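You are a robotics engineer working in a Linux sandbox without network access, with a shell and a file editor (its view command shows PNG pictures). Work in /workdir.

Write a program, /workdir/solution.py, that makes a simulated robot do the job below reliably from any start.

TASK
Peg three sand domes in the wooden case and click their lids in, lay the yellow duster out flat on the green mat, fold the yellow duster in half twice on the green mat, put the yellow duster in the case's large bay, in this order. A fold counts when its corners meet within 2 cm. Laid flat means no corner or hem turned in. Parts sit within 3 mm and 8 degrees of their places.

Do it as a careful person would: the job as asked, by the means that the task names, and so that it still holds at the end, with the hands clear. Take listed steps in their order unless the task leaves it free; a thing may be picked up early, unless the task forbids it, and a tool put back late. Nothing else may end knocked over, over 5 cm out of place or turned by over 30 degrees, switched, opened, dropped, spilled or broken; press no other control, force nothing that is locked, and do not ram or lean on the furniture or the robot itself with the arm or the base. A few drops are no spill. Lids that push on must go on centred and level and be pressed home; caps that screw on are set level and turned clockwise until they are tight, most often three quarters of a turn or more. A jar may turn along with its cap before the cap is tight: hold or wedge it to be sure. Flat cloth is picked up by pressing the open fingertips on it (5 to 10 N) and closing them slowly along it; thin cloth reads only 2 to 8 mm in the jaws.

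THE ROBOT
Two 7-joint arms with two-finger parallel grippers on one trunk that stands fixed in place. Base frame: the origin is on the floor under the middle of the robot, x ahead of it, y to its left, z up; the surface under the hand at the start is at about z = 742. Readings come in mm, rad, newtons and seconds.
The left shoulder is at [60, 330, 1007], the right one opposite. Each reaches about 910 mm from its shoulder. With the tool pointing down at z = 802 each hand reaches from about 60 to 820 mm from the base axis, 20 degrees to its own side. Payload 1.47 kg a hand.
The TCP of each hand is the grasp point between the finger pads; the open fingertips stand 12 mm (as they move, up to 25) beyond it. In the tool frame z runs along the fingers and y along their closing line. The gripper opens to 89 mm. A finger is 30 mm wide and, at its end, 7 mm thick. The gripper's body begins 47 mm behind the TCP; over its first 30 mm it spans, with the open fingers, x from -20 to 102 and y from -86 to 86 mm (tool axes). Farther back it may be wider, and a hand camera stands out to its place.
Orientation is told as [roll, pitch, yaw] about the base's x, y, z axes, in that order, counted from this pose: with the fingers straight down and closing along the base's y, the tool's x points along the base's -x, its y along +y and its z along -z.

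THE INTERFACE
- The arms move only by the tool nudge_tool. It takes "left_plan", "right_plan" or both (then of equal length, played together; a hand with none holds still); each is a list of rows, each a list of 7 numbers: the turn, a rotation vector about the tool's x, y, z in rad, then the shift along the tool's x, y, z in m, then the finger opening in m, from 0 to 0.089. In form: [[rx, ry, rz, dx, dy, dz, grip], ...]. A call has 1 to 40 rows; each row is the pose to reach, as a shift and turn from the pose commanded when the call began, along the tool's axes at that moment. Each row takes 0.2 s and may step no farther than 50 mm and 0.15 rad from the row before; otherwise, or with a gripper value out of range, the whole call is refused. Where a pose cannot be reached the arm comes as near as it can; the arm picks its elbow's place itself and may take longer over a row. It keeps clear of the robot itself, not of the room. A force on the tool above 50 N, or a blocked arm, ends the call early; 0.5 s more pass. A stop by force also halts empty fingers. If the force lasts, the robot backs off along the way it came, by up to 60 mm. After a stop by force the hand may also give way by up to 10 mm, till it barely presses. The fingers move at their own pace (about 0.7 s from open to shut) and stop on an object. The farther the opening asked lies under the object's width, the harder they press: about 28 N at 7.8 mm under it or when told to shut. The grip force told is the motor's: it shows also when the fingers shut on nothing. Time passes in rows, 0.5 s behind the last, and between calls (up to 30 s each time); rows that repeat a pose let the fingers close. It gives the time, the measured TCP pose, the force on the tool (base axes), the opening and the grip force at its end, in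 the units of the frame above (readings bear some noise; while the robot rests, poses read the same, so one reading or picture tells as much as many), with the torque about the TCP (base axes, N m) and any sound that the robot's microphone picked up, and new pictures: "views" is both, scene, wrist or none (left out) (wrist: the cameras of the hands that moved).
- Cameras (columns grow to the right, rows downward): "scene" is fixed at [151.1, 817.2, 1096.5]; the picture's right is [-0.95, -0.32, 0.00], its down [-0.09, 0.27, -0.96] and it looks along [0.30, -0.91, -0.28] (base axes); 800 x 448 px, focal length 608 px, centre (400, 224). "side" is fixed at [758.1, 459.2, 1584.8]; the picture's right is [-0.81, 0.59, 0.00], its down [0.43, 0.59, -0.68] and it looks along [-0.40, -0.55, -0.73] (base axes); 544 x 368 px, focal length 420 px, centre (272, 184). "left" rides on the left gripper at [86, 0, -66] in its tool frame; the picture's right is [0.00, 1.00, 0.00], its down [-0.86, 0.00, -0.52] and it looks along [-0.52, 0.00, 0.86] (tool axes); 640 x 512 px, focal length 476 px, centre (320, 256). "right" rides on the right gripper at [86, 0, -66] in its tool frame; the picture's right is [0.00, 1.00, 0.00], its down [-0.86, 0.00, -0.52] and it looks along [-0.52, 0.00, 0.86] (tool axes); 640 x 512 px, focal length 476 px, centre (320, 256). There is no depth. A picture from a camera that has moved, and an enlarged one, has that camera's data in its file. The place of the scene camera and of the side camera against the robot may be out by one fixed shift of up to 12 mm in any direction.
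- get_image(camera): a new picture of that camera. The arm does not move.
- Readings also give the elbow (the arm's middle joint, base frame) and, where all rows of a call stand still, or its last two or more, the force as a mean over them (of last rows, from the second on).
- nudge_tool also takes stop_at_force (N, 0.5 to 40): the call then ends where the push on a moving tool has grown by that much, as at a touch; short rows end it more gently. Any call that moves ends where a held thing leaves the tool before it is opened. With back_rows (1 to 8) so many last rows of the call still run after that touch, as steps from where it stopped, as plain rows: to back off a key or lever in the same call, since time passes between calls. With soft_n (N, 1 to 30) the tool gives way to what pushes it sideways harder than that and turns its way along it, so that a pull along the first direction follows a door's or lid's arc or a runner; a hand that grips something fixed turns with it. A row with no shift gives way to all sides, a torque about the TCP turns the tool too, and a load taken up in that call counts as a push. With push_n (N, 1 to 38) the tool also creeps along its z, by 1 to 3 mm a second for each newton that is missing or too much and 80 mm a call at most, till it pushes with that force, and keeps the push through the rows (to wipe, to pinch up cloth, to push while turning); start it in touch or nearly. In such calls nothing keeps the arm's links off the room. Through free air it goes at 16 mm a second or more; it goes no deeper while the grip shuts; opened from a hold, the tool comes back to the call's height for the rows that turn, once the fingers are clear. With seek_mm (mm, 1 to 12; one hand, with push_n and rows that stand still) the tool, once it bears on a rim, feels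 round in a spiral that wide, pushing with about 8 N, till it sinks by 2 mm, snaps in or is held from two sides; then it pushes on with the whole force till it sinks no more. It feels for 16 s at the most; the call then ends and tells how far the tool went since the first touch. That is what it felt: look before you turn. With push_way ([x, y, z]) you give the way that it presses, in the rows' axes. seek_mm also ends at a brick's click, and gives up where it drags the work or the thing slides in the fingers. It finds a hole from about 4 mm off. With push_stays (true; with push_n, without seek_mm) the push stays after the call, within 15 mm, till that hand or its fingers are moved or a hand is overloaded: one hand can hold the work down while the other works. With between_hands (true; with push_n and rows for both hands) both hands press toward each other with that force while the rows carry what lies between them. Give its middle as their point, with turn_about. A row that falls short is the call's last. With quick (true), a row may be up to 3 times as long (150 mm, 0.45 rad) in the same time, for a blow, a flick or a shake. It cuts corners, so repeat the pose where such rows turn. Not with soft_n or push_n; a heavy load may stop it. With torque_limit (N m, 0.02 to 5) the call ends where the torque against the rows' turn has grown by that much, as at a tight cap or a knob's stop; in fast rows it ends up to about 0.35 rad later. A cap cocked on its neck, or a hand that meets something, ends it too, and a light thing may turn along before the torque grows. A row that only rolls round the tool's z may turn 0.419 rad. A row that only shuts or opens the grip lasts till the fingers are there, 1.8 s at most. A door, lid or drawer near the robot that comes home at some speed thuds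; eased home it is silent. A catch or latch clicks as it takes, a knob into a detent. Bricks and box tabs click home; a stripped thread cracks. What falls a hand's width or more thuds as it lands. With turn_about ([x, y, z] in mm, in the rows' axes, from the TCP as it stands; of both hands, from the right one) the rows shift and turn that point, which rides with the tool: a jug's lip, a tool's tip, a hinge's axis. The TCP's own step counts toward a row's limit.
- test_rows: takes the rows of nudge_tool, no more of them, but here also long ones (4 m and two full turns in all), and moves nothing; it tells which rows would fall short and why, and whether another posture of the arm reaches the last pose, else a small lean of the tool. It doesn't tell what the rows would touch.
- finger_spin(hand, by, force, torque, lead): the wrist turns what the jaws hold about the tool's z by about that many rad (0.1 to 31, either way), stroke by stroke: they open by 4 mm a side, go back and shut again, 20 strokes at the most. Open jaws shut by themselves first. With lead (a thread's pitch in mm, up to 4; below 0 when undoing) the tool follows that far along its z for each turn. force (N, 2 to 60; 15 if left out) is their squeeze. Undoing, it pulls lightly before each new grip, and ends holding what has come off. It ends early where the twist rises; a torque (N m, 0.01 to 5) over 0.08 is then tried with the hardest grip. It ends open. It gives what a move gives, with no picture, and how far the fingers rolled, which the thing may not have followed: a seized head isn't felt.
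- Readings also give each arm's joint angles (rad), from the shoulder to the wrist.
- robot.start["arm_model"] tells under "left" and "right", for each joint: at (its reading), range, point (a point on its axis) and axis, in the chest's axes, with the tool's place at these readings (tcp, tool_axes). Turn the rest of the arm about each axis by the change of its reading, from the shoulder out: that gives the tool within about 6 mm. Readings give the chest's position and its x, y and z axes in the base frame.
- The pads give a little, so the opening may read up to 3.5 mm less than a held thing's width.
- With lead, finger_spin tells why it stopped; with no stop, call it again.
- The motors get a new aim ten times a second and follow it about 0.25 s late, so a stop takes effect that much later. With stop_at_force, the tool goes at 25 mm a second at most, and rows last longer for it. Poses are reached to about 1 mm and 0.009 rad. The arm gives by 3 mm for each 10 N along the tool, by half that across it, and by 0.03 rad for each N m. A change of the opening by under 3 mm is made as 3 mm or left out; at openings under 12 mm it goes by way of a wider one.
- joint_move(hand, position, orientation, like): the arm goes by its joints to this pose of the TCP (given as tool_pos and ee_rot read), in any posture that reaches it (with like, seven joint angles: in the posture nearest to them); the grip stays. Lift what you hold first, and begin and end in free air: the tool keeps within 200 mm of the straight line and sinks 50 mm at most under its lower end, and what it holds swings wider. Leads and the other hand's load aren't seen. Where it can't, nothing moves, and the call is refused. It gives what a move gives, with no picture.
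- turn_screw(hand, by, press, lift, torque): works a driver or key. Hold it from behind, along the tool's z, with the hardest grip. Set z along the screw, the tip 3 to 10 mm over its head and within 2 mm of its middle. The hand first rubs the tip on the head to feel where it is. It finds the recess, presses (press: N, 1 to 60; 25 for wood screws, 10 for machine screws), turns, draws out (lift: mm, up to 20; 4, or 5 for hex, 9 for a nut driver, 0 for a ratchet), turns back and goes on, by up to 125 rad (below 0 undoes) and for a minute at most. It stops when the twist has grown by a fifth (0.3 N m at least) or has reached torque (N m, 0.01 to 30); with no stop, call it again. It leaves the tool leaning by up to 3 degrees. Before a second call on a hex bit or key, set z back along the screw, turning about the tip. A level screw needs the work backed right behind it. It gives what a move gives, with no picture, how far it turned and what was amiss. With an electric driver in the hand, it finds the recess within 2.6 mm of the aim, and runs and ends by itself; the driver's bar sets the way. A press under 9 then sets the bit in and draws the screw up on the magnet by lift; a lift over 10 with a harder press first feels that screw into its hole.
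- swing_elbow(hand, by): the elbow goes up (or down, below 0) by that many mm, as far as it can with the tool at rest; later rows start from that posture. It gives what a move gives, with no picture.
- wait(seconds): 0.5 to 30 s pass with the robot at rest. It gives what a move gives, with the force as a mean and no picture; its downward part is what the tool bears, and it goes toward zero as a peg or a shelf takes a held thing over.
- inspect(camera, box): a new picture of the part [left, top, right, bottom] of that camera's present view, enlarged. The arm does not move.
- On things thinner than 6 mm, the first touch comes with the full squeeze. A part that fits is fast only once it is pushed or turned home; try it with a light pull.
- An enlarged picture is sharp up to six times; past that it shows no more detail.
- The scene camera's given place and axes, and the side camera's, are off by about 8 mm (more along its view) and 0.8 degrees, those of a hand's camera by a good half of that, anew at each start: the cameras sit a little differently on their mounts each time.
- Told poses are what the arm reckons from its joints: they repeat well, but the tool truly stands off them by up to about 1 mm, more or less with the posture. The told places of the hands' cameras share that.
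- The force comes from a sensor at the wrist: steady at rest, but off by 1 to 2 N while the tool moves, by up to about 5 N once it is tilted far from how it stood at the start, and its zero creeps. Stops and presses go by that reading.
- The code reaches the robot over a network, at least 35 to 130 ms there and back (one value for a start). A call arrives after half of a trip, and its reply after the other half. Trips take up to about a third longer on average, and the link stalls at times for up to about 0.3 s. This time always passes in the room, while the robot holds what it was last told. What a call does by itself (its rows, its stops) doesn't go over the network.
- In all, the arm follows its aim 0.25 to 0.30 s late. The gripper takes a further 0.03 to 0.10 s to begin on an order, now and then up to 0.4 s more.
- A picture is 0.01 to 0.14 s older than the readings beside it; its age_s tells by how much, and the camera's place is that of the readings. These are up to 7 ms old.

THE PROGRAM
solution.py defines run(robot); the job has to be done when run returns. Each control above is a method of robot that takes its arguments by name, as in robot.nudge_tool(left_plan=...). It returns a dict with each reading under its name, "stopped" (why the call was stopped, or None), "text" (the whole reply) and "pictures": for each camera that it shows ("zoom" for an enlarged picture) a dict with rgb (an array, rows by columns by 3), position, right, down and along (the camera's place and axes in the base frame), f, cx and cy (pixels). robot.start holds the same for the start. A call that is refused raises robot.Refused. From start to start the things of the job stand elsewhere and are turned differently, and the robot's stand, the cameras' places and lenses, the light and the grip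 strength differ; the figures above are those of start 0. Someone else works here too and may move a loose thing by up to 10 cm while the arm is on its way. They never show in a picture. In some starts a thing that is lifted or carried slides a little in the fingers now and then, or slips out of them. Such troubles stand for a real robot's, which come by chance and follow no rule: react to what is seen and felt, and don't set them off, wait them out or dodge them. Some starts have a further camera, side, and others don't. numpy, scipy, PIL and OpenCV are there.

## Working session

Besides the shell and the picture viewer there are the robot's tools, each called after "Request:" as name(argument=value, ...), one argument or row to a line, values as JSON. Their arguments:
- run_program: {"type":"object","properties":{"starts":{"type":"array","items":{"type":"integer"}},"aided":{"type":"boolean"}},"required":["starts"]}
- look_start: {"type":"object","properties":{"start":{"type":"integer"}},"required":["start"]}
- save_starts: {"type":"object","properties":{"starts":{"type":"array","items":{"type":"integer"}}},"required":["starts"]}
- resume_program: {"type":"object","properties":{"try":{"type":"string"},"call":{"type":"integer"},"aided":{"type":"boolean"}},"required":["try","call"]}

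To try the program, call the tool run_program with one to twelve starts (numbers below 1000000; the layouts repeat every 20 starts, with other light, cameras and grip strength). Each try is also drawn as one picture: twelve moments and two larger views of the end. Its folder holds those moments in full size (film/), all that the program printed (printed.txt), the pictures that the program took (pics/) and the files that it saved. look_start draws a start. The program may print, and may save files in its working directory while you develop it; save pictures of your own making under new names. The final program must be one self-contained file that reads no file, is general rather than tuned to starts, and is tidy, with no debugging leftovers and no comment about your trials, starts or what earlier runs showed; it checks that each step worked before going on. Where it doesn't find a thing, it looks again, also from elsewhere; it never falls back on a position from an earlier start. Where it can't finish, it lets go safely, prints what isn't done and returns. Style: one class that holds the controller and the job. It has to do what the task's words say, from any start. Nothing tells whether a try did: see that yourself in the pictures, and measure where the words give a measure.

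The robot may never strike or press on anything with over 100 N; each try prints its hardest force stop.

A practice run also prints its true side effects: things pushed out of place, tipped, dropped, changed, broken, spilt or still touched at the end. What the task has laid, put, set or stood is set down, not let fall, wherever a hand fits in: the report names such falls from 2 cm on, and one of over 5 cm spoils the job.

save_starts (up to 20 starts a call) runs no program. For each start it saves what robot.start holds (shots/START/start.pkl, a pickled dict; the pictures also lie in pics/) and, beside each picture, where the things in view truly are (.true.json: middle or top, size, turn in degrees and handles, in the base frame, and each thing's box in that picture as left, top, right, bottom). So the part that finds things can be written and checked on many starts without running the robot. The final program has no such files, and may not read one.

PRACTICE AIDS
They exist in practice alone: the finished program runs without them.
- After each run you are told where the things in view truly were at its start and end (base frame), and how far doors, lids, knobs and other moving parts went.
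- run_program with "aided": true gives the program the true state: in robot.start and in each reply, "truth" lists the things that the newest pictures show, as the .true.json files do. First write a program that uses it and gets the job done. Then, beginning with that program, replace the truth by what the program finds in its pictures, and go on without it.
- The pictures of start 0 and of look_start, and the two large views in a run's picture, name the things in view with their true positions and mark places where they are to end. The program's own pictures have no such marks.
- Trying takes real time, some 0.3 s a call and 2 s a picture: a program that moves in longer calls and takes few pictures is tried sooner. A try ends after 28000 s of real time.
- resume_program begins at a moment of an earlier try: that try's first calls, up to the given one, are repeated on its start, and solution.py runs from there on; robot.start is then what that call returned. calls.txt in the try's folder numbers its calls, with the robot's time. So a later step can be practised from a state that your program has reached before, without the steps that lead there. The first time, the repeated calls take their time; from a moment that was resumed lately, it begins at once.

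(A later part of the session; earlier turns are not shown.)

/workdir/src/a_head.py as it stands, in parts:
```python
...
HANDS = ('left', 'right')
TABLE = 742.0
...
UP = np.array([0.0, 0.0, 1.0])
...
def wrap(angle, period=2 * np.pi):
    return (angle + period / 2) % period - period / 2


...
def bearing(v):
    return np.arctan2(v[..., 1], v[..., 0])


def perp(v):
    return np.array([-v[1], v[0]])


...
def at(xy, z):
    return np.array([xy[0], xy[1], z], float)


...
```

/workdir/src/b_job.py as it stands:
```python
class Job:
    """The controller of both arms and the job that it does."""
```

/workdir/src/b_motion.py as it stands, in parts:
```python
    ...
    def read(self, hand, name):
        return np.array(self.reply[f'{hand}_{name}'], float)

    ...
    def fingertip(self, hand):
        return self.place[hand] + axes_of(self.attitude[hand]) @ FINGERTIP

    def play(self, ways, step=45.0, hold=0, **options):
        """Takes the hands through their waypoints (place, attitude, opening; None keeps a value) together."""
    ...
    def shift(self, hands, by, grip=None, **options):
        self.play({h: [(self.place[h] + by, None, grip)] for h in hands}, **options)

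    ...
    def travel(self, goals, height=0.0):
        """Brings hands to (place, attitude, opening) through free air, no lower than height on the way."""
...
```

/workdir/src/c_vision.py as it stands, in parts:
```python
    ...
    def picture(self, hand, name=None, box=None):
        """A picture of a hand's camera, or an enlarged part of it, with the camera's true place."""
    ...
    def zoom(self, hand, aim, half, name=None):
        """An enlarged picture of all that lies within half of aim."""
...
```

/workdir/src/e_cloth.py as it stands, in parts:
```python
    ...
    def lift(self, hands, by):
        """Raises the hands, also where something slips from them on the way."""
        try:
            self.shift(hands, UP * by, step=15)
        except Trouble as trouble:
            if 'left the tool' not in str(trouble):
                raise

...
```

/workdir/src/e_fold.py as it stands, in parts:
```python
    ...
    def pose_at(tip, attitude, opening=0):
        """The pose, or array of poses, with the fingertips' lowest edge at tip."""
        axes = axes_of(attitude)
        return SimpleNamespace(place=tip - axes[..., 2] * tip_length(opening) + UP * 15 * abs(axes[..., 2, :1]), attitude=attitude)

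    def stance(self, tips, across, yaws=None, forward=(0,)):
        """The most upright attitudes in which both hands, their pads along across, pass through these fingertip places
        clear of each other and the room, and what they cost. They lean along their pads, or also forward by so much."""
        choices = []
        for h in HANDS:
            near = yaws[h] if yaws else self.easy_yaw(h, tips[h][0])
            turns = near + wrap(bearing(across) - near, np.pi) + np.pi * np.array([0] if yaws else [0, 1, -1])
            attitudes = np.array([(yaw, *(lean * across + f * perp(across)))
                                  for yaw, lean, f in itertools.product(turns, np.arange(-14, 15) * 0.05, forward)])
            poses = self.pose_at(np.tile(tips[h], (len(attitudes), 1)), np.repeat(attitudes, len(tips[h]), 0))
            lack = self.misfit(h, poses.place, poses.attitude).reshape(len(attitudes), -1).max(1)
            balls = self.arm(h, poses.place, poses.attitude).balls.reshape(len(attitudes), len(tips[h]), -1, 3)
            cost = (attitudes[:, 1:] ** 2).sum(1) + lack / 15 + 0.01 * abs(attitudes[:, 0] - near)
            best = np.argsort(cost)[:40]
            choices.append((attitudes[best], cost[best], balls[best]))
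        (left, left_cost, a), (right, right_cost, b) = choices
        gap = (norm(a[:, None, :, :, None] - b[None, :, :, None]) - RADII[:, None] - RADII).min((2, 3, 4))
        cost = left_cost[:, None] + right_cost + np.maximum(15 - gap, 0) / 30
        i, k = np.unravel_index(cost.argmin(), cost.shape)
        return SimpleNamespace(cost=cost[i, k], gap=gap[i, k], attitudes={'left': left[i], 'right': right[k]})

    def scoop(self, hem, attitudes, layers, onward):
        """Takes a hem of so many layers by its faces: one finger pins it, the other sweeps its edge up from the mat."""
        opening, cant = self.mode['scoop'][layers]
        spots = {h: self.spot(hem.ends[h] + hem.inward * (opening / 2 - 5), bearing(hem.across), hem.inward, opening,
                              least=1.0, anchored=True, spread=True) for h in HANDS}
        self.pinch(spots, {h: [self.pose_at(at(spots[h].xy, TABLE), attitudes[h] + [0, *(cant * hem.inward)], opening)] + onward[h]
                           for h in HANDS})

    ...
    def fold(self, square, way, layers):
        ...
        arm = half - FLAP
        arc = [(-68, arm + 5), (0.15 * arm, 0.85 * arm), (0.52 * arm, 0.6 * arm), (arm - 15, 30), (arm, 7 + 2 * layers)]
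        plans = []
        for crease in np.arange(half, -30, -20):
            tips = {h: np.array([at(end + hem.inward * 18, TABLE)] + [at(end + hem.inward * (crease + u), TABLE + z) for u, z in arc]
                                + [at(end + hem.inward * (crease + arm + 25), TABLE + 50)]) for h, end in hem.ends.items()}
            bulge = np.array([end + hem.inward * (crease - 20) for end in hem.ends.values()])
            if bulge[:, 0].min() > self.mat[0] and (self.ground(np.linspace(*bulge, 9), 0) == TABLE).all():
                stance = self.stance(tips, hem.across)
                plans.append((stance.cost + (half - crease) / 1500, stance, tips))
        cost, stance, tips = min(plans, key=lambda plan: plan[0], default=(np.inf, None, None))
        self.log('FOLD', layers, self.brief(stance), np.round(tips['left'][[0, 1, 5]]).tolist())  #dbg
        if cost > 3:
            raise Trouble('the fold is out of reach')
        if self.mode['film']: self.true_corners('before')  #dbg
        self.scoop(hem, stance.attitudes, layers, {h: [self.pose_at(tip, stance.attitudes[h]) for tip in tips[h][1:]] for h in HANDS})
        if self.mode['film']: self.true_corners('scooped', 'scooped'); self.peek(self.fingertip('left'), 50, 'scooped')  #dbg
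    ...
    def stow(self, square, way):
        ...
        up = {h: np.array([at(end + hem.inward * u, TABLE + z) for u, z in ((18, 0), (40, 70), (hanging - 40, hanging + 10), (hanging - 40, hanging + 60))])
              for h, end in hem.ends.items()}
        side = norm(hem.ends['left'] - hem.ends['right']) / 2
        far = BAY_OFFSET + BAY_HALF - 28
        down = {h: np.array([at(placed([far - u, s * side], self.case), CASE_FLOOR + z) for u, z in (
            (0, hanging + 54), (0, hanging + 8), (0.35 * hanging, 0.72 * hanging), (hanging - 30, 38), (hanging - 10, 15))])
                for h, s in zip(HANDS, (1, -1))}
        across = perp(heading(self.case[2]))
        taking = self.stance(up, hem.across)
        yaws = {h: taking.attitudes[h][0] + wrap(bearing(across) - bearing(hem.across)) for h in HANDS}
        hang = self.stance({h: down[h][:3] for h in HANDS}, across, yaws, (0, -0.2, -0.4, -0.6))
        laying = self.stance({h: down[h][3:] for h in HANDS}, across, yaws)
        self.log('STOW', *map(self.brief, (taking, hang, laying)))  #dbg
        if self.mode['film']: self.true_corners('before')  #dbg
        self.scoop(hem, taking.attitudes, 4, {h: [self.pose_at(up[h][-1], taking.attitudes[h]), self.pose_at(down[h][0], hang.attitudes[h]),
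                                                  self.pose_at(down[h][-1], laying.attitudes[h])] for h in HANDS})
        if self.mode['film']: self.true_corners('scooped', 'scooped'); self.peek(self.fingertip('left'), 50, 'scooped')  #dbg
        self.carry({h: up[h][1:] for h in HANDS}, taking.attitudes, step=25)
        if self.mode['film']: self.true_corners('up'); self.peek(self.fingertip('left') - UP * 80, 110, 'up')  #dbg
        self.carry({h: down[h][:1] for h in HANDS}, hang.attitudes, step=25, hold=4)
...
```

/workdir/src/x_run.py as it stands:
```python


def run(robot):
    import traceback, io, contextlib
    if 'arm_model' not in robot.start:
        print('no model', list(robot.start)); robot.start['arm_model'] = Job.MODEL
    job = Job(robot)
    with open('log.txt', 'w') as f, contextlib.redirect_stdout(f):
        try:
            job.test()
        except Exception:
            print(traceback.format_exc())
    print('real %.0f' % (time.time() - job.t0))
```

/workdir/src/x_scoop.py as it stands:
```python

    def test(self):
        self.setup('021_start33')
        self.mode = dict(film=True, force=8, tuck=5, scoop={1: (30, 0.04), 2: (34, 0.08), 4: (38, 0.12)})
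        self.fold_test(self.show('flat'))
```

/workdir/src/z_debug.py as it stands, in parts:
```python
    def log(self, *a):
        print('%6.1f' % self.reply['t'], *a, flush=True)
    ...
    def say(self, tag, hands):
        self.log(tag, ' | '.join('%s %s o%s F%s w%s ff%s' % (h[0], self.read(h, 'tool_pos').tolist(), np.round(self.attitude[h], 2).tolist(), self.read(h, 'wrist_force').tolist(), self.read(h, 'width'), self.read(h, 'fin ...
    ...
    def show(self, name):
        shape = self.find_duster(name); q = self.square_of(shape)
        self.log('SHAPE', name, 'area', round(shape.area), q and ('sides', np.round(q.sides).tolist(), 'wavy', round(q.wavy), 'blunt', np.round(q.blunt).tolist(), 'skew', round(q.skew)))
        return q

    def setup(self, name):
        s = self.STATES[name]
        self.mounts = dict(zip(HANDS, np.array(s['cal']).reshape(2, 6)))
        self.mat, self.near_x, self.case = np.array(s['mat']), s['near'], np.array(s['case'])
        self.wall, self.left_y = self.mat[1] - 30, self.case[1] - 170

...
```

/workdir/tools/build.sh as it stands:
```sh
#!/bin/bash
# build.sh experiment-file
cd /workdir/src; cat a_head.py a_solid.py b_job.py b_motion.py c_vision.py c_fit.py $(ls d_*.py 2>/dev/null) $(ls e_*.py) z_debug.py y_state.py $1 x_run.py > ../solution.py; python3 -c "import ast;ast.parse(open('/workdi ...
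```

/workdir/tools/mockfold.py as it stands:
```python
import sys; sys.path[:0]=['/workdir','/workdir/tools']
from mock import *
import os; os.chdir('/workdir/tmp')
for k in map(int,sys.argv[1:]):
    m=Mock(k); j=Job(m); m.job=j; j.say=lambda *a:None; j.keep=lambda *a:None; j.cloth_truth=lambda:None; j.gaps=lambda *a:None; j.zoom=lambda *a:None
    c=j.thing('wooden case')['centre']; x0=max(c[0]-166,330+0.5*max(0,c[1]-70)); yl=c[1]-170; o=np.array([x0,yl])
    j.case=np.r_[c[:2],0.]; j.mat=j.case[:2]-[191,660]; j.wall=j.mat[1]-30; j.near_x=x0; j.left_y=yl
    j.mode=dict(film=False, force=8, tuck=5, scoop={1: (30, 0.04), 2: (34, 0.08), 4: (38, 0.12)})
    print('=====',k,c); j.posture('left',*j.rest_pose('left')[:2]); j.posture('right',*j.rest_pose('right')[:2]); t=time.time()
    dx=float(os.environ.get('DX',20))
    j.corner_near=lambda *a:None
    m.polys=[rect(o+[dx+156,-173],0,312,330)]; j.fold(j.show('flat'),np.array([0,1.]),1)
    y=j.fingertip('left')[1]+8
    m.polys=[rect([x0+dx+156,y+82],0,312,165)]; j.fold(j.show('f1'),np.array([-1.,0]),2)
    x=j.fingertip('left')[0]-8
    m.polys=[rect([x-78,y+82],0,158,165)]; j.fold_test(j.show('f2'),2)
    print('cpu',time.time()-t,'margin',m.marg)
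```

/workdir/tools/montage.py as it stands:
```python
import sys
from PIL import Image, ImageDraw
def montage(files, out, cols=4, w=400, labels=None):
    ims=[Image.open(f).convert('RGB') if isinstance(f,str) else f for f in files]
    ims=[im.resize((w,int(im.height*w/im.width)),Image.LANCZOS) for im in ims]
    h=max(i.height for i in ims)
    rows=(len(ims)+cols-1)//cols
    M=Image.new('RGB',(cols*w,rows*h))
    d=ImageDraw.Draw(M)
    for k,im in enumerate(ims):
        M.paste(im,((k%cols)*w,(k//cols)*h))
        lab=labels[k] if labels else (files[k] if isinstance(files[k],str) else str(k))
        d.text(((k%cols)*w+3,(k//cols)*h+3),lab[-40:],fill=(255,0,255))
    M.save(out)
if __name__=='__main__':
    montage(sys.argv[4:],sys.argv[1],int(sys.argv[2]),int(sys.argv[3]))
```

```bash
cd /workdir; python3 - <<'E'
p='/workdir/src/e_fold.py'; s=open(p).read()
s=s.replace("""    def stance(self, tips, across, yaws=None, forward=(0,)):
        \"\"\"The most upright attitudes in which both hands, their pads along across, pass through these fingertip places
        clear of each other and the room, and what they cost. They lean along their pads, or also forward by so much.\"\"\"""","""    def stance(self, tips, across, cants, yaws=None):
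        \"\"\"The most upright attitudes in which both hands, their pads along across, pass through these fingertip places
        clear of each other and the room, and what they cost. They may lean along their pads, and by one of the cants.\"\"\"""")
s=s.replace("""(yaw, *(lean * across + f * perp(across)))
                                  for yaw, lean, f in itertools.product(turns, np.arange(-14, 15) * 0.05, forward)])""","""(yaw, *(lean * across + cant))
                                  for yaw, lean, cant in itertools.product(turns, np.arange(-14, 15) * 0.05, cants)])""")
s=s.replace("opening, cant = self.mode['scoop'][layers]","opening = self.mode['scoop'][layers][0]")
s=s.replace("attitudes[h] + [0, *(cant * hem.inward)], opening)] + onward[h]\n                           for h in HANDS})","attitudes[h], opening)] + onward[h] for h in HANDS})")
s=s.replace("stance = self.stance(tips, hem.across)","stance = self.stance(tips, hem.across, [hem.inward * self.mode['scoop'][layers][1]])")
s=s.replace("taking = self.stance(up, hem.across)","taking = self.stance(up, hem.across, [hem.inward * self.mode['scoop'][4][1]])")
s=s.replace("across, yaws, (0, -0.2, -0.4, -0.6))","across, np.outer([0, -0.2, -0.4, -0.6], perp(across)), yaws)")
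s=s.replace("for h in HANDS}, across, yaws)","for h in HANDS}, across, [0], yaws)")
open(p,'w').write(s)
E
tools/build.sh x_scoop.py; python3 tools/mockfold.py 6 15 2>&1 | grep -v -E "SHAPE|corners" | cut -c1-320
```

```text
===== 6 [440.0, 0.0, 754.0]
   2.3 FOLD 1 cost 0.41 gap 12 [[-3.14, 0.45, -0.04], [-3.14, 0.3, -0.04]] [[367.0, -194.0, 742.0], [367.0, -94.0, 898.0], [367.0, -314.0, 751.0]]
  21.7 FOLD 2 cost 0.06 gap 20 [[-1.57, 0.08, -0.05], [-4.71, 0.08, -0.0]] [[367.0, -181.0, 742.0], [337.0, -181.0, 888.0], [547.0, -181.0, 753.0]]
   LIMIT left [359.0, -180.0, 811.0] [0.42, 0.69, 0.75, 1.77, -0.67, 0.86, 3.05]
  24.2 elbow left 4 [11. 37.]
  24.2    joints off [0.0, 0.0, -0.0, -0.0, -0.0, 0.0, -0.0]
  40.7 STOW cost 0.09 gap 47 [[-1.57, -0.12, -0.15], [-4.71, -0.12, -0.0]] cost 0.00 gap 20 [[-1.57, -0.0, 0.0], [-4.71, -0.0, 0.05]] cost 0.00 gap 20 [[-1.57, 0.0, 0.0], [-4.71, 0.0, 0.05]]
cpu 2.408717155456543 margin 327.04532449278287
===== 15 [540.0, 200.0, 754.0]
   2.3 FOLD 1 cost 0.97 gap -9 [[-3.14, 0.25, -0.04], [-3.14, 0.3, -0.04]] [[432.0, 5.0, 742.0], [432.0, 26.0, 898.0], [431.0, -193.0, 751.0]]
   4.8 elbow right 2 [ 2. 34.]
   4.8    joints off [0.0, 0.0, 0.0, -0.0, 0.0, 0.0, -0.0]
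   GAP -12 [ 425. -215.  831.] [ 701. -215.  831.] {}
   GAP -22 [ 425. -215.  860.] [ 701. -215.  860.] {'quick': True}
  22.1 FOLD 2 cost 0.12 gap 56 [[-1.57, 0.08, -0.25], [-4.71, 0.08, 0.0]] [[432.0, -60.0, 742.0], [462.0, -60.0, 889.0], [672.0, -60.0, 753.0]]
  41.1 STOW cost 0.26 gap 21 [[-4.71, -0.12, -0.45], [-4.71, -0.12, -0.0]] cost 0.17 gap 20 [[-4.71, 0.0, -0.2], [-4.71, 0.2, 0.3]] cost 0.10 gap 16 [[-4.71, 0.0, -0.25], [-4.71, 0.0, 0.2]]
cpu 2.2995967864990234 margin 162.31553835896926
```

Request:
resume_program(
  try="021_start33",
  call=65,
  aided=true,
)

```text
start 33: the program ran to its end; ended at 236 s after 88 calls; force stops 0; side effects: none; picture: runs/023_start33/film.png
truly, at the start (base frame, mm): collared sand dome middle [369.0, 291.0, 768.0], turned 6.0 degrees; collared sand dome middle [368.0, 217.0, 768.0], turned -101.0 degrees; collared sand dome middle [553.0, 291.0, 768.0], turned 117.0 degrees; cast lid middle [561.0, 212.0, 749.0], turned 26.0 degrees; cast lid middle [471.0, 174.0, 748.0], turned -125.0 degrees; cast lid middle [434.0, 319.0, 748.0], turned 56.0 degrees; yellow duster middle [544.0, -340.0, 763.0], its own corners [[526.0, -365.0, 743.0], [427.0, -418.0, 757.0], [511.0, -357.0, 796.0], [676.0, -335.0, 744.0]], 28% lying open; green mat top [691.0, 10.0, 742.0], turned -90.0 degrees; case's large bay top [527.0, 50.0, 748.0], turned -90.0 degrees; dome board middle [455.0, 250.0, 746.0], turned -90.0 degrees; wooden case middle [490.0, 50.0, 754.0], turned -90.0 degrees
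truly, at the end (base frame, mm): collared sand dome middle [369.0, 291.0, 768.0], turned 6.0 degrees; collared sand dome middle [368.0, 217.0, 768.0], turned -101.0 degrees; collared sand dome middle [553.0, 291.0, 768.0], turned 117.0 degrees; cast lid middle [561.0, 212.0, 749.0], turned 26.0 degrees; cast lid middle [471.0, 174.0, 748.0], turned -125.0 degrees; cast lid middle [434.0, 319.0, 748.0], turned 56.0 degrees; yellow duster middle [561.0, 39.0, 760.0], its own corners [[567.0, -79.0, 776.0], [542.0, 131.0, 749.0], [468.0, -1.0, 769.0], [597.0, -62.0, 780.0]], 35% lying open; green mat top [691.0, 10.0, 742.0], turned -90.0 degrees; case's large bay top [527.0, 50.0, 748.0], turned -90.0 degrees; wooden case middle [490.0, 50.0, 754.0], turned -90.0 degrees; dome board middle [455.0, 250.0, 746.0], turned -90.0 degrees
real 365
```

```bash
cd /workdir; d=$(ls -d runs/* | tail -1); echo $d; grep -v PIC $d/log.txt | cut -c1-230; cd $d; python3 ../../tools/montage.py ../../tmp/a.png 7 285 $(ls p*.png | grep -v flat)
```

```text
runs/023_start33
 125.8   TRUE corners [[688, -514, 743], [376, -509, 746], [376, -180, 748], [687, -178, 744]] open 1.0 top 751.0 dist [312, 329, 311, 336, 457, 454]
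 125.8 SHAPE flat area 103698 ('sides', [314.0, 334.0, 312.0, 330.0], 'wavy', 3, 'blunt', [1.0, 3.0, 2.0, 4.0], 'skew', 7)
 125.8 FOLD 1 cost 0.36 gap 14 [[-3.15, 0.5, -0.04], [-3.15, 0.25, -0.04]] [[393.0, -194.0, 742.0], [393.0, -94.0, 898.0], [392.0, -313.0, 751.0]]
 125.8   TRUE before [[688, -514, 1], [376, -509, 4], [376, -180, 6], [687, -178, 2]]
 132.0 press l [384.0, -186.0, 771.8] o[-3.15, 0.5, -0.05] F[-2.1, 1.2, 5.9] w30.1 ff0.0 | r [664.7, -184.7, 770.1] o[-3.14, 0.25, -0.04] F[-3.7, -0.2, 7.8] w30.8 ff0.9
 139.8 short right 6.2 0.01 []
 139.8 shut l [385.9, -194.8, 774.9] o[-3.14, 0.51, -0.04] F[-0.6, 0.4, 4.2] w7.3 ff4.6 | r [664.3, -195.6, 771.0] o[-3.14, 0.25, -0.04] F[0.2, -0.1, 1.4] w0.0 ff9.3
 146.0 shut l [385.9, -194.7, 774.9] o[-3.14, 0.51, -0.04] F[-0.7, 0.5, 4.3] w7.3 ff4.5 | r [664.2, -195.6, 771.0] o[-3.14, 0.25, -0.04] F[-0.1, 0.3, 0.7] w0.0 ff6.3
 152.2 shut l [385.9, -194.7, 774.8] o[-3.14, 0.51, -0.04] F[-0.8, 0.5, 4.3] w7.3 ff4.4 | r [664.3, -195.7, 771.0] o[-3.14, 0.25, -0.04] F[0.2, 0.2, 0.9] w0.0 ff6.5
 153.4 STOPPED stopped in row 2 (left hand): the held thing left the tool; the commanded pose is now the measured one []
 153.4 lifted l [385.8, -194.8, 798.5] o[-3.14, 0.5, -0.04] F[-0.5, 0.1, 1.1] w0.0 ff16.5 | r [665.3, -196.0, 795.4] o[-3.14, 0.25, -0.04] F[-0.2, 0.3, 0.2] w0.0 ff5.9
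 153.4 MISS ['left', 'right']
 155.9 press l [383.6, -189.7, 771.3] o[-3.15, 0.5, -0.04] F[-2.1, 1.8, 5.7] w38.5 ff1.0 | r [665.0, -189.1, 769.6] o[-3.14, 0.25, -0.03] F[-3.5, 0.4, 7.3] w38.8 ff0.7
 159.0 shut l [385.0, -202.1, 773.2] o[-3.15, 0.5, -0.05] F[-0.4, 0.0, 1.5] w2.4 ff21.1 | r [665.1, -203.5, 770.2] o[-3.14, 0.25, -0.04] F[0.0, 0.1, 2.6] w2.4 ff23.7
 160.0 lifted l [385.3, -201.9, 797.9] o[-3.15, 0.5, -0.05] F[-0.6, 0.1, 1.2] w2.4 ff20.9 | r [664.6, -204.0, 794.9] o[-3.14, 0.25, -0.04] F[0.3, 0.3, -0.1] w2.4 ff23.8
 160.0   TRUE scooped [[690, -505, 1], [375, -499, 1], [376, -202, 39], [682, -205, 27]]
 164.8 corners {'left': ([374.0, -328.0], [371.3, -310.0]), 'right': ([686.0, -329.0], [684.0, -310.3])}
 164.8   TRUE look [[685, -312, 1], [373, -311, 1], [371, -240, 103], [680, -243, 92]]
 168.0 end l [377.4, -294.6, 780.1] o[-3.15, 0.5, -0.04] F[-0.5, 0.0, 2.2] w2.4 ff21.1 | r [659.2, -293.6, 778.8] o[-3.15, 0.25, -0.04] F[0.0, 0.2, 0.1] w2.4 ff23.1
 168.0   TRUE end [[685, -325, 1], [369, -304, 1], [368, -295, 22], [677, -295, 11]]
 170.3   TRUE open [[685, -325, 1], [371, -307, 1], [366, -297, 18], [679, -296, 6]]
 175.8   TRUE corners [[685, -325, 743], [371, -307, 743], [371, -280, 765], [679, -296, 748]] open 0.46 top 765.0 dist [314, 34, 308, 30, 317, 308]
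 175.8 SHAPE fold1 area 47525 ('sides', [318.0, 151.0, 319.0, 148.0], 'wavy', 4, 'blunt', [6.0, 1.0, 4.0, 2.0], 'skew', 7)
 175.8 GAPS fold1 [[158, -23, 1], [-156, -5, 1], [-156, 22, 23], [152, 6, 6]] near [30.0, 35.0, 35.0, 30.0] max 318
 175.8 FOLD 2 cost 0.06 gap 15 [[-1.65, 0.08, -0.06], [-4.79, 0.08, 0.04]] [[393.0, -176.0, 742.0], [327.0, -171.0, 891.0], [538.0, -187.0, 753.0]]
 175.8   TRUE before [[685, -325, 1], [371, -307, 1], [371, -280, 23], [679, -296, 6]]
 182.2 press l [386.1, -174.9, 768.8] o[-1.65, 0.07, -0.05] F[-2.1, 3.4, 7.1] w34.3 ff0.7 | r [377.7, -288.2, 769.0] o[-4.79, 0.08, 0.04] F[-3.0, 0.6, 8.5] w34.3 ff1.9
 185.7 shut l [397.3, -177.2, 771.7] o[-1.65, 0.08, -0.06] F[-0.3, -1.8, 3.1] w2.4 ff16.9 | r [391.9, -287.6, 777.3] o[-4.78, 0.09, 0.04] F[2.0, 2.9, 7.7] w2.1 ff23.7
 186.8 lifted l [396.7, -175.9, 794.3] o[-1.65, 0.07, -0.06] F[-0.6, -1.2, 0.1] w2.1 ff16.8 | r [388.3, -288.4, 797.6] o[-4.79, 0.08, 0.05] F[-0.4, 1.7, -0.1] w2.1 ff24.2
 186.8   TRUE scooped [[685, -322, 1], [369, -294, 2], [390, -277, 47], [679, -295, 6]]
 191.1 corners {'left': ([555.0, -171.0], [570.2, -159.0]), 'right': ([543.0, -318.0], [551.1, -308.0])}
 191.1   TRUE look [[552, -309, 1], [357, -146, 1], [460, -283, 104], [548, -281, 6]]
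 194.4 end l [551.6, -175.5, 780.4] o[-1.64, 0.08, -0.06] F[-1.1, -3.2, 1.6] w2.1 ff16.8 | r [536.2, -288.8, 780.1] o[-4.78, 0.08, 0.05] F[-1.1, 3.9, 3.8] w2.1 ff24.2
 194.4   TRUE end [[568, -302, 1], [413, -150, 12], [537, -278, 30], [562, -270, 6]]
 197.0   TRUE open [[571, -303, 1], [416, -150, 13], [562, -264, 31], [567, -271, 6]]
 202.9   TRUE corners [[570, -304, 743], [414, -151, 757], [580, -267, 755], [567, -271, 747]] open 0.24 top 778.0 dist [218, 202, 15, 33, 40, 194]
 202.9 SHAPE fold2 area 24132 ('sides', [147.0, 166.0, 160.0, 154.0], 'wavy', 16, 'blunt', [3.0, 3.0, 21.0, 7.0], 'skew', 9)
 202.9 GAPS fold2 [[37, -56, 1], [-119, 97, 15], [47, -19, 13], [34, -23, 5]] near [33.0, 195.0, 16.0, 16.0] max 219
 202.9 STOW cost 0.09 gap 46 [[-1.62, -0.13, -0.14], [-4.76, -0.12, 0.01]] cost 0.00 gap 19 [[-1.57, 0.0, 0.0], [-4.71, 0.0, 0.05]] cost 0.00 gap 19 [[-1.57, 0.0, 0.0], [-4.71, 0.0, 0.05]]
 202.9   TRUE before [[570, -304, 1], [414, -151, 15], [580, -267, 13], [567, -271, 5]]
 209.2 press l [567.2, -153.4, 769.8] o[-1.62, -0.12, -0.14] F[0.6, 2.0, 6.3] w38.5 ff1.4 | r [560.0, -285.4, 768.8] o[-4.76, -0.11, 0.01] F[-1.9, -0.1, 8.5] w38.5 ff1.0
 212.7 shut l [551.8, -153.7, 770.9] o[-1.62, -0.12, -0.14] F[0.4, -0.3, 2.3] w8.0 ff20.3 | r [546.0, -284.7, 771.6] o[-4.76, -0.12, 0.01] F[-0.4, 0.3, 1.9] w11.2 ff23.4
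 213.7 lifted l [550.7, -153.6, 793.6] o[-1.62, -0.13, -0.14] F[-0.3, -0.3, -0.4] w2.8 ff8.4 | r [545.2, -284.2, 796.6] o[-4.76, -0.12, 0.01] F[-0.8, 0.3, -0.2] w11.2 ff24.2
 213.7   TRUE scooped [[562, -306, 1], [418, -148, 16], [548, -264, 32], [543, -270, 40]]
 217.1   TRUE up [[561, -307, 1], [462, -112, 68], [475, -261, 194], [567, -276, 9]]
 226.9 end l [479.1, 114.7, 787.4] o[-1.57, 0.0, 0.0] F[-0.3, 0.0, -0.2] w2.8 ff8.0 | r [478.9, -15.6, 789.4] o[-4.71, 0.0, 0.05] F[-0.3, 0.3, -0.2] w11.2 ff23.7
 226.9   TRUE end [[565, -81, 33], [546, 128, 7], [487, 4, 19], [596, -65, 39]]
 229.3   TRUE open [[567, -79, 34], [542, 130, 7], [468, -1, 27], [597, -62, 38]]
 235.7 GAPS bay [[24, -76, 34], [-2, 134, 7], [-76, 2, 27], [54, -59, 38]] near [35.0, 153.0, 126.0, 35.0] max 213
```

View /workdir/tmp/a.png

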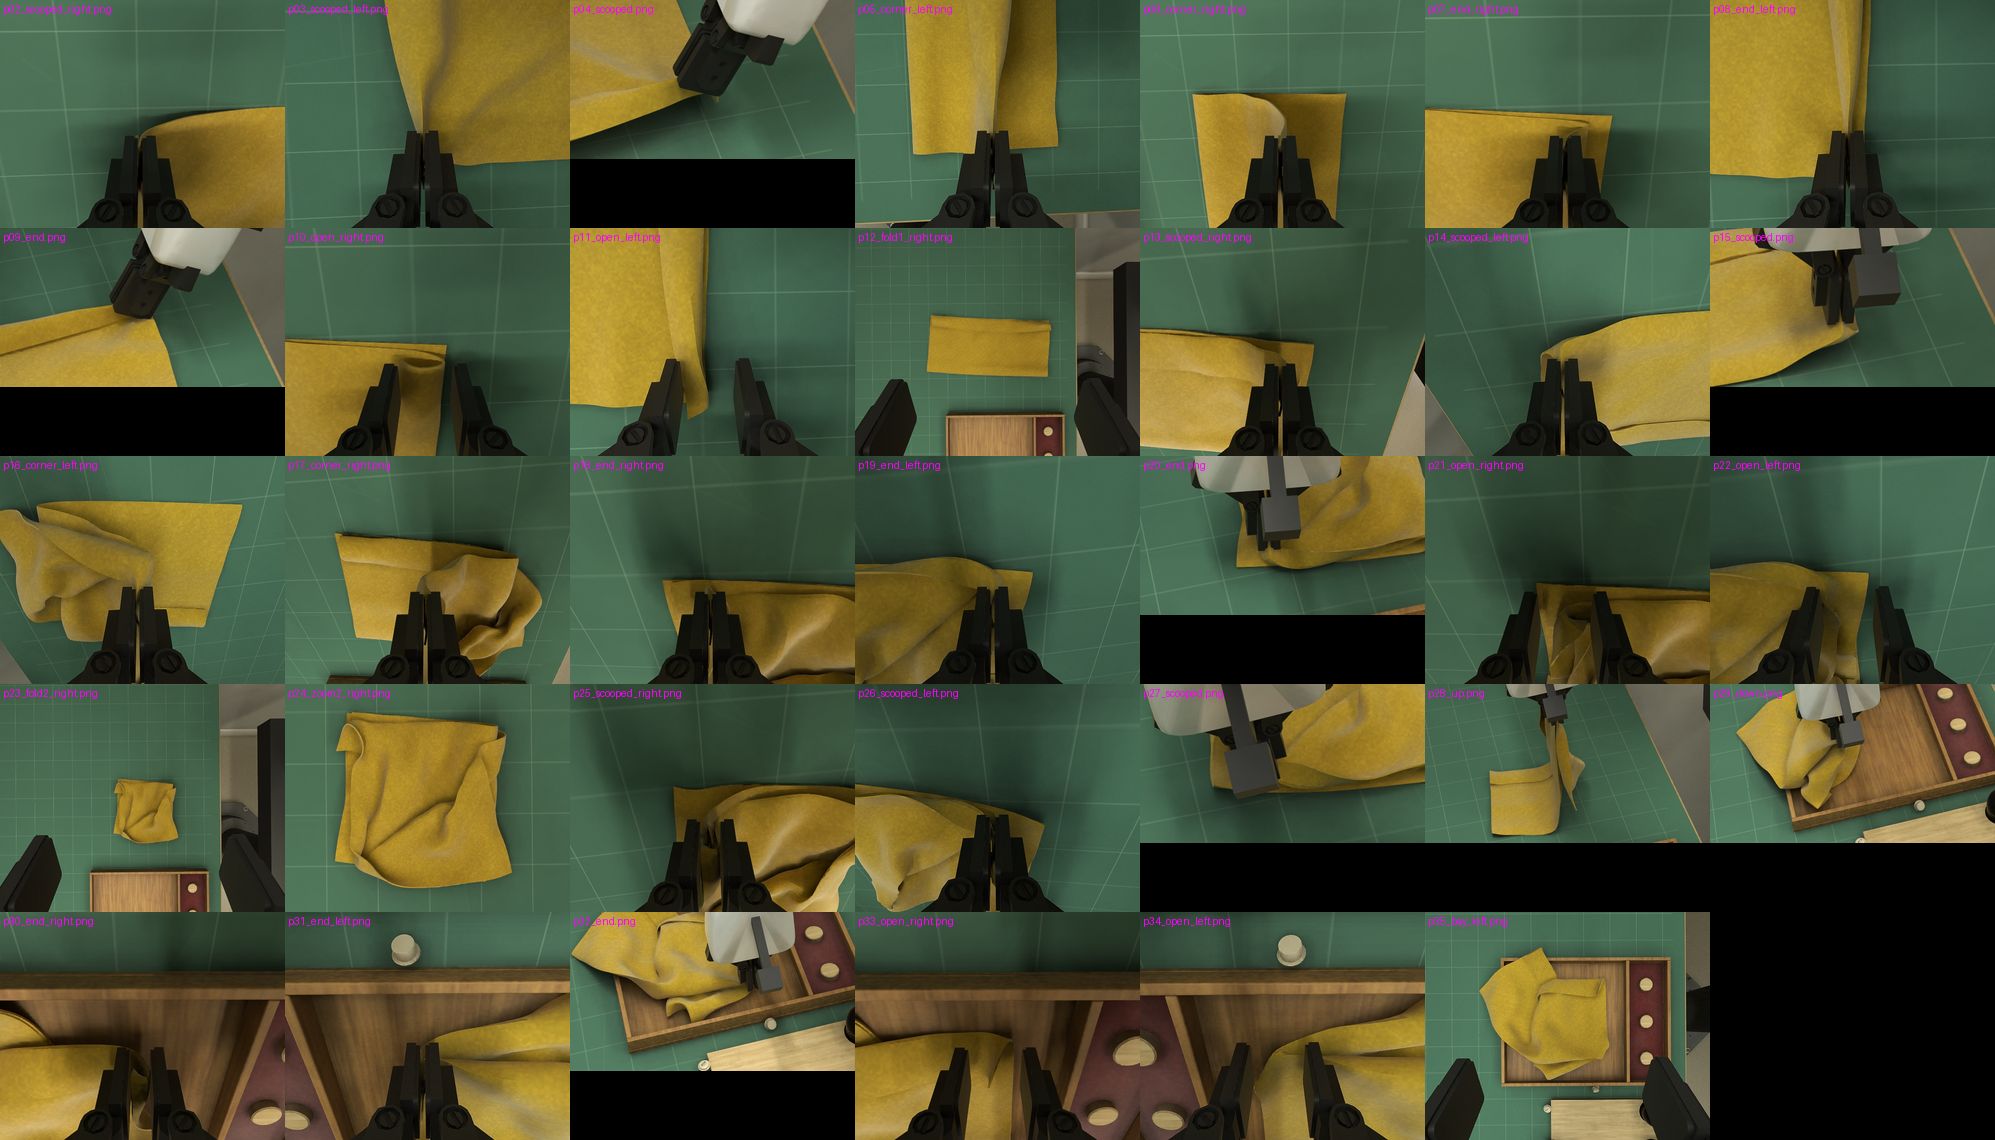

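```bash
cd /workdir; tail -5 runs/022_start33/calls.txt; cat > src/x_scoop.py <<'E'

    def close_up(self, name):
        self.zoom('right', self.fingertip('right'), 32, name)

    def trial(self, n, edge, inward, w, cant, force, anchor, rise, lean=0.0, out=5):
        h = 'right'
        yaw = -1.5 * np.pi + wrap(bearing(perp(inward)) + 1.5 * np.pi, np.pi)
        att = np.array([yaw, *(cant * inward + lean * perp(inward))])
        pose = self.pose_at(at(edge + inward * (w / 2 - out), TABLE), att, w)
        self.log('TRIAL', n, w, cant, force, anchor, rise, lean)
        self.travel({h: (pose.place + UP * 25, att, w)}, 800)
        self.play({h: [(pose.place + UP * 6, None, None)]}, step=20)
        self.shift([h], 0, push_n=force, hold=3); self.say('press', [h]); self.close_up('t%d_0' % n)
        for k, v in enumerate(((w + 12) / 2, 12)):
            self.play({h: [(self.place[h] + at(inward * anchor * (self.grip[h] - v) / 2, 0), None, v)]}, hold=1, push_n=force)
            self.say('close', [h]); self.close_up('t%d_%d' % (n, k + 1))
        self.play({h: [(self.place[h] + UP * rise, None, 7), (None, None, 0)]}); self.say('shut', [h]); self.close_up('t%d_3' % n)
        z = self.place[h][2]
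        self.lift([h], 25); self.say('lifted', [h]); self.close_up('t%d_4' % n)
        self.play({h: [(at(self.place[h], z + 6) - at(inward * 6, 0), None, None)] + [(at(self.place[h], z + 6) - at(inward * (6 + v / 2), 0), None, v) for v in (14, 30)]
                   + [(at(self.place[h], z + 4) - at(inward * 50, 0), None, None), (at(self.place[h], z + 30) - at(inward * 50, 0), None, None)]}, step=15)

    def test(self):
        self.setup('021_start33')
        self.mode = dict(film=True)
        self.picture('right')
        inward = np.array([-1.0, 0])
        for n, (y, *p) in enumerate([(-490, 34, 0.08, 8, 1, 5), (-420, 34, 0.16, 8, 1, 2), (-350, 44, 0.1, 8, 1, 2), (-280, 34, 0.08, 16, 1, 2), (-210, 34, 0.1, 8, -1, 2)]):
            self.trial(n, np.array([650.5, y]), inward, *p)
        self.show('after')
E
sed -i 's/^            job.test()/            job.test()/' src/x_run.py; tools/build.sh x_scoop.py
```

```text
97 151.4 s get_image
98 151.7 s inspect
99 153.4 s nudge_tool
100 156.4 s nudge_tool
101 156.5 s get_image
```

Request:
resume_program(
  try="022_start33",
  call=100,
  aided=true,
)

```text
start 33: the program ran to its end; ended at 242 s after 68 calls; force stops 0; side effects: none; picture: runs/024_start33/film.png
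truly, at the start (base frame, mm): collared sand dome middle [369.0, 291.0, 768.0], turned 6.0 degrees; collared sand dome middle [368.0, 217.0, 768.0], turned -101.0 degrees; collared sand dome middle [553.0, 291.0, 768.0], turned 117.0 degrees; cast lid middle [561.0, 212.0, 749.0], turned 26.0 degrees; cast lid middle [471.0, 174.0, 748.0], turned -125.0 degrees; cast lid middle [434.0, 319.0, 748.0], turned 56.0 degrees; yellow duster middle [544.0, -340.0, 763.0], its own corners [[526.0, -365.0, 743.0], [427.0, -418.0, 757.0], [511.0, -357.0, 796.0], [676.0, -335.0, 744.0]], 28% lying open; green mat top [691.0, 10.0, 742.0], turned -90.0 degrees; case's large bay top [527.0, 50.0, 748.0], turned -90.0 degrees; dome board middle [455.0, 250.0, 746.0], turned -90.0 degrees; wooden case middle [490.0, 50.0, 754.0], turned -90.0 degrees
truly, at the end (base frame, mm): collared sand dome middle [369.0, 291.0, 768.0], turned 6.0 degrees; collared sand dome middle [368.0, 217.0, 768.0], turned -101.0 degrees; collared sand dome middle [553.0, 291.0, 768.0], turned 117.0 degrees; cast lid middle [561.0, 212.0, 749.0], turned 26.0 degrees; cast lid middle [471.0, 174.0, 748.0], turned -125.0 degrees; cast lid middle [434.0, 319.0, 748.0], turned 56.0 degrees; yellow duster middle [613.0, -342.0, 746.0], its own corners [[677.0, -511.0, 749.0], [678.0, -503.0, 752.0], [710.0, -207.0, 744.0], [686.0, -181.0, 744.0]], 49% lying open; green mat top [691.0, 10.0, 742.0], turned -90.0 degrees; case's large bay top [527.0, 50.0, 748.0], turned -90.0 degrees; dome board middle [455.0, 250.0, 746.0], turned -90.0 degrees; wooden case middle [490.0, 50.0, 754.0], turned -90.0 degrees
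real 331
```

```bash
cd /workdir; d=$(ls -d runs/* | tail -1); echo $d; grep -v PIC $d/log.txt | cut -c1-200; cd $d; python3 ../../tools/montage.py ../../tmp/a.png 5 380 $(ls p*.png | grep _t)
```

```text
runs/024_start33
 156.4 TRIAL 0 34 0.08 8 1 5 0.0
 161.7 press r [641.6, -489.8, 767.6] o[-4.71, -0.07, -0.0] F[-1.7, 1.8, 8.4] w35.3 ff1.4
 163.0 close r [637.6, -490.0, 768.4] o[-4.71, -0.07, -0.0] F[1.4, 0.7, 7.2] w23.4 ff1.2
 164.4 close r [631.5, -490.5, 768.8] o[-4.71, -0.07, -0.01] F[1.1, 0.7, 7.5] w11.2 ff0.2
 170.5 shut r [628.6, -489.6, 769.1] o[-4.71, -0.08, -0.0] F[0.4, 0.3, 2.6] w3.1 ff11.6
 171.9 lifted r [627.8, -489.9, 791.9] o[-4.71, -0.08, -0.0] F[-0.8, 0.1, -0.5] w3.1 ff10.8
 174.6 TRIAL 1 34 0.16 8 1 2 0.0
 178.9 press r [644.1, -420.3, 768.9] o[-4.71, -0.15, -0.0] F[0.9, 0.4, 5.6] w34.6 ff0.8
 180.3 close r [639.0, -420.5, 768.0] o[-4.71, -0.15, 0.0] F[1.0, 0.6, 6.3] w24.1 ff1.6
 181.8 close r [634.1, -420.2, 769.3] o[-4.71, -0.15, -0.0] F[1.3, 0.6, 8.4] w11.5 ff0.5
 183.3 shut r [633.0, -419.7, 769.5] o[-4.71, -0.15, 0.0] F[0.8, 1.2, 7.3] w2.4 ff24.0
 184.7 short right 6.6 0.008 []
 184.7 lifted r [629.8, -420.5, 788.8] o[-4.71, -0.16, 0.0] F[-0.7, 0.2, -0.4] w1.8 ff24.0
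 187.0 TRIAL 2 44 0.1 8 1 2 0.0
 191.4 press r [637.5, -350.2, 766.9] o[-4.71, -0.09, -0.0] F[0.9, 0.4, 5.8] w44.8 ff1.2
 193.3 close r [628.9, -350.1, 767.4] o[-4.71, -0.1, -0.0] F[-1.7, 0.3, 10.1] w26.9 ff1.7
 194.7 close r [622.6, -350.1, 768.5] o[-4.71, -0.09, 0.0] F[1.5, 0.1, 7.9] w11.2 ff1.0
 200.8 shut r [621.2, -349.7, 768.1] o[-4.71, -0.09, -0.01] F[0.8, 0.6, 4.6] w3.5 ff7.4
 202.2 lifted r [618.7, -349.6, 789.8] o[-4.71, -0.1, -0.01] F[-0.5, 0.6, -0.2] w3.5 ff7.4
 204.7 TRIAL 3 34 0.08 16 1 2 0.0
 209.0 press r [645.2, -280.6, 767.2] o[-4.71, -0.07, 0.0] F[1.8, 0.0, 11.9] w35.7 ff2.0
 210.9 close r [641.0, -280.1, 768.6] o[-4.71, -0.05, -0.0] F[2.7, 0.0, 15.2] w23.1 ff2.4
 212.2 close r [636.3, -280.3, 769.9] o[-4.72, -0.05, 0.0] F[3.7, 0.4, 16.6] w12.2 ff2.0
 218.3 shut r [634.8, -280.1, 769.4] o[-4.72, -0.06, 0.0] F[3.0, 0.2, 13.0] w3.5 ff9.7
 219.6 short right 13.2 0.023 []
 219.6 lifted r [628.9, -280.8, 782.6] o[-4.72, -0.08, 0.0] F[-0.8, 0.6, -0.2] w2.4 ff6.8
 222.1 TRIAL 4 34 0.1 8 -1 2 0.0
 226.4 press r [643.3, -209.5, 769.9] o[-4.71, -0.09, 0.0] F[0.7, 0.2, 6.7] w34.3 ff0.4
 227.7 close r [648.2, -209.6, 769.2] o[-4.71, -0.09, 0.0] F[-0.4, 0.0, 6.8] w21.7 ff0.3
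 229.2 close r [652.1, -209.0, 768.6] o[-4.71, -0.1, 0.0] F[-2.9, 0.0, 8.0] w12.9 ff0.6
 235.3 shut r [653.1, -209.0, 769.1] o[-4.71, -0.1, 0.0] F[-0.8, 0.2, 6.0] w1.0 ff0.1
 237.2 lifted r [651.2, -209.8, 789.2] o[-4.71, -0.11, 0.0] F[-0.8, 0.2, -0.2] w0.0 ff20.2
 242.4   TRUE corners [[677, -511, 749], [678, -503, 752], [710, -207, 744], [686, -181, 744]] open 0.49 top 767.0 dist [8, 297, 35, 330, 305, 322]
 242.4 SHAPE after area 50492 ('sides', [161.0, 329.0, 146.0, 328.0], 'wavy', 17, 'blunt', [3.0, 3.0, 9.0, 1.0], 'skew', 5)
```

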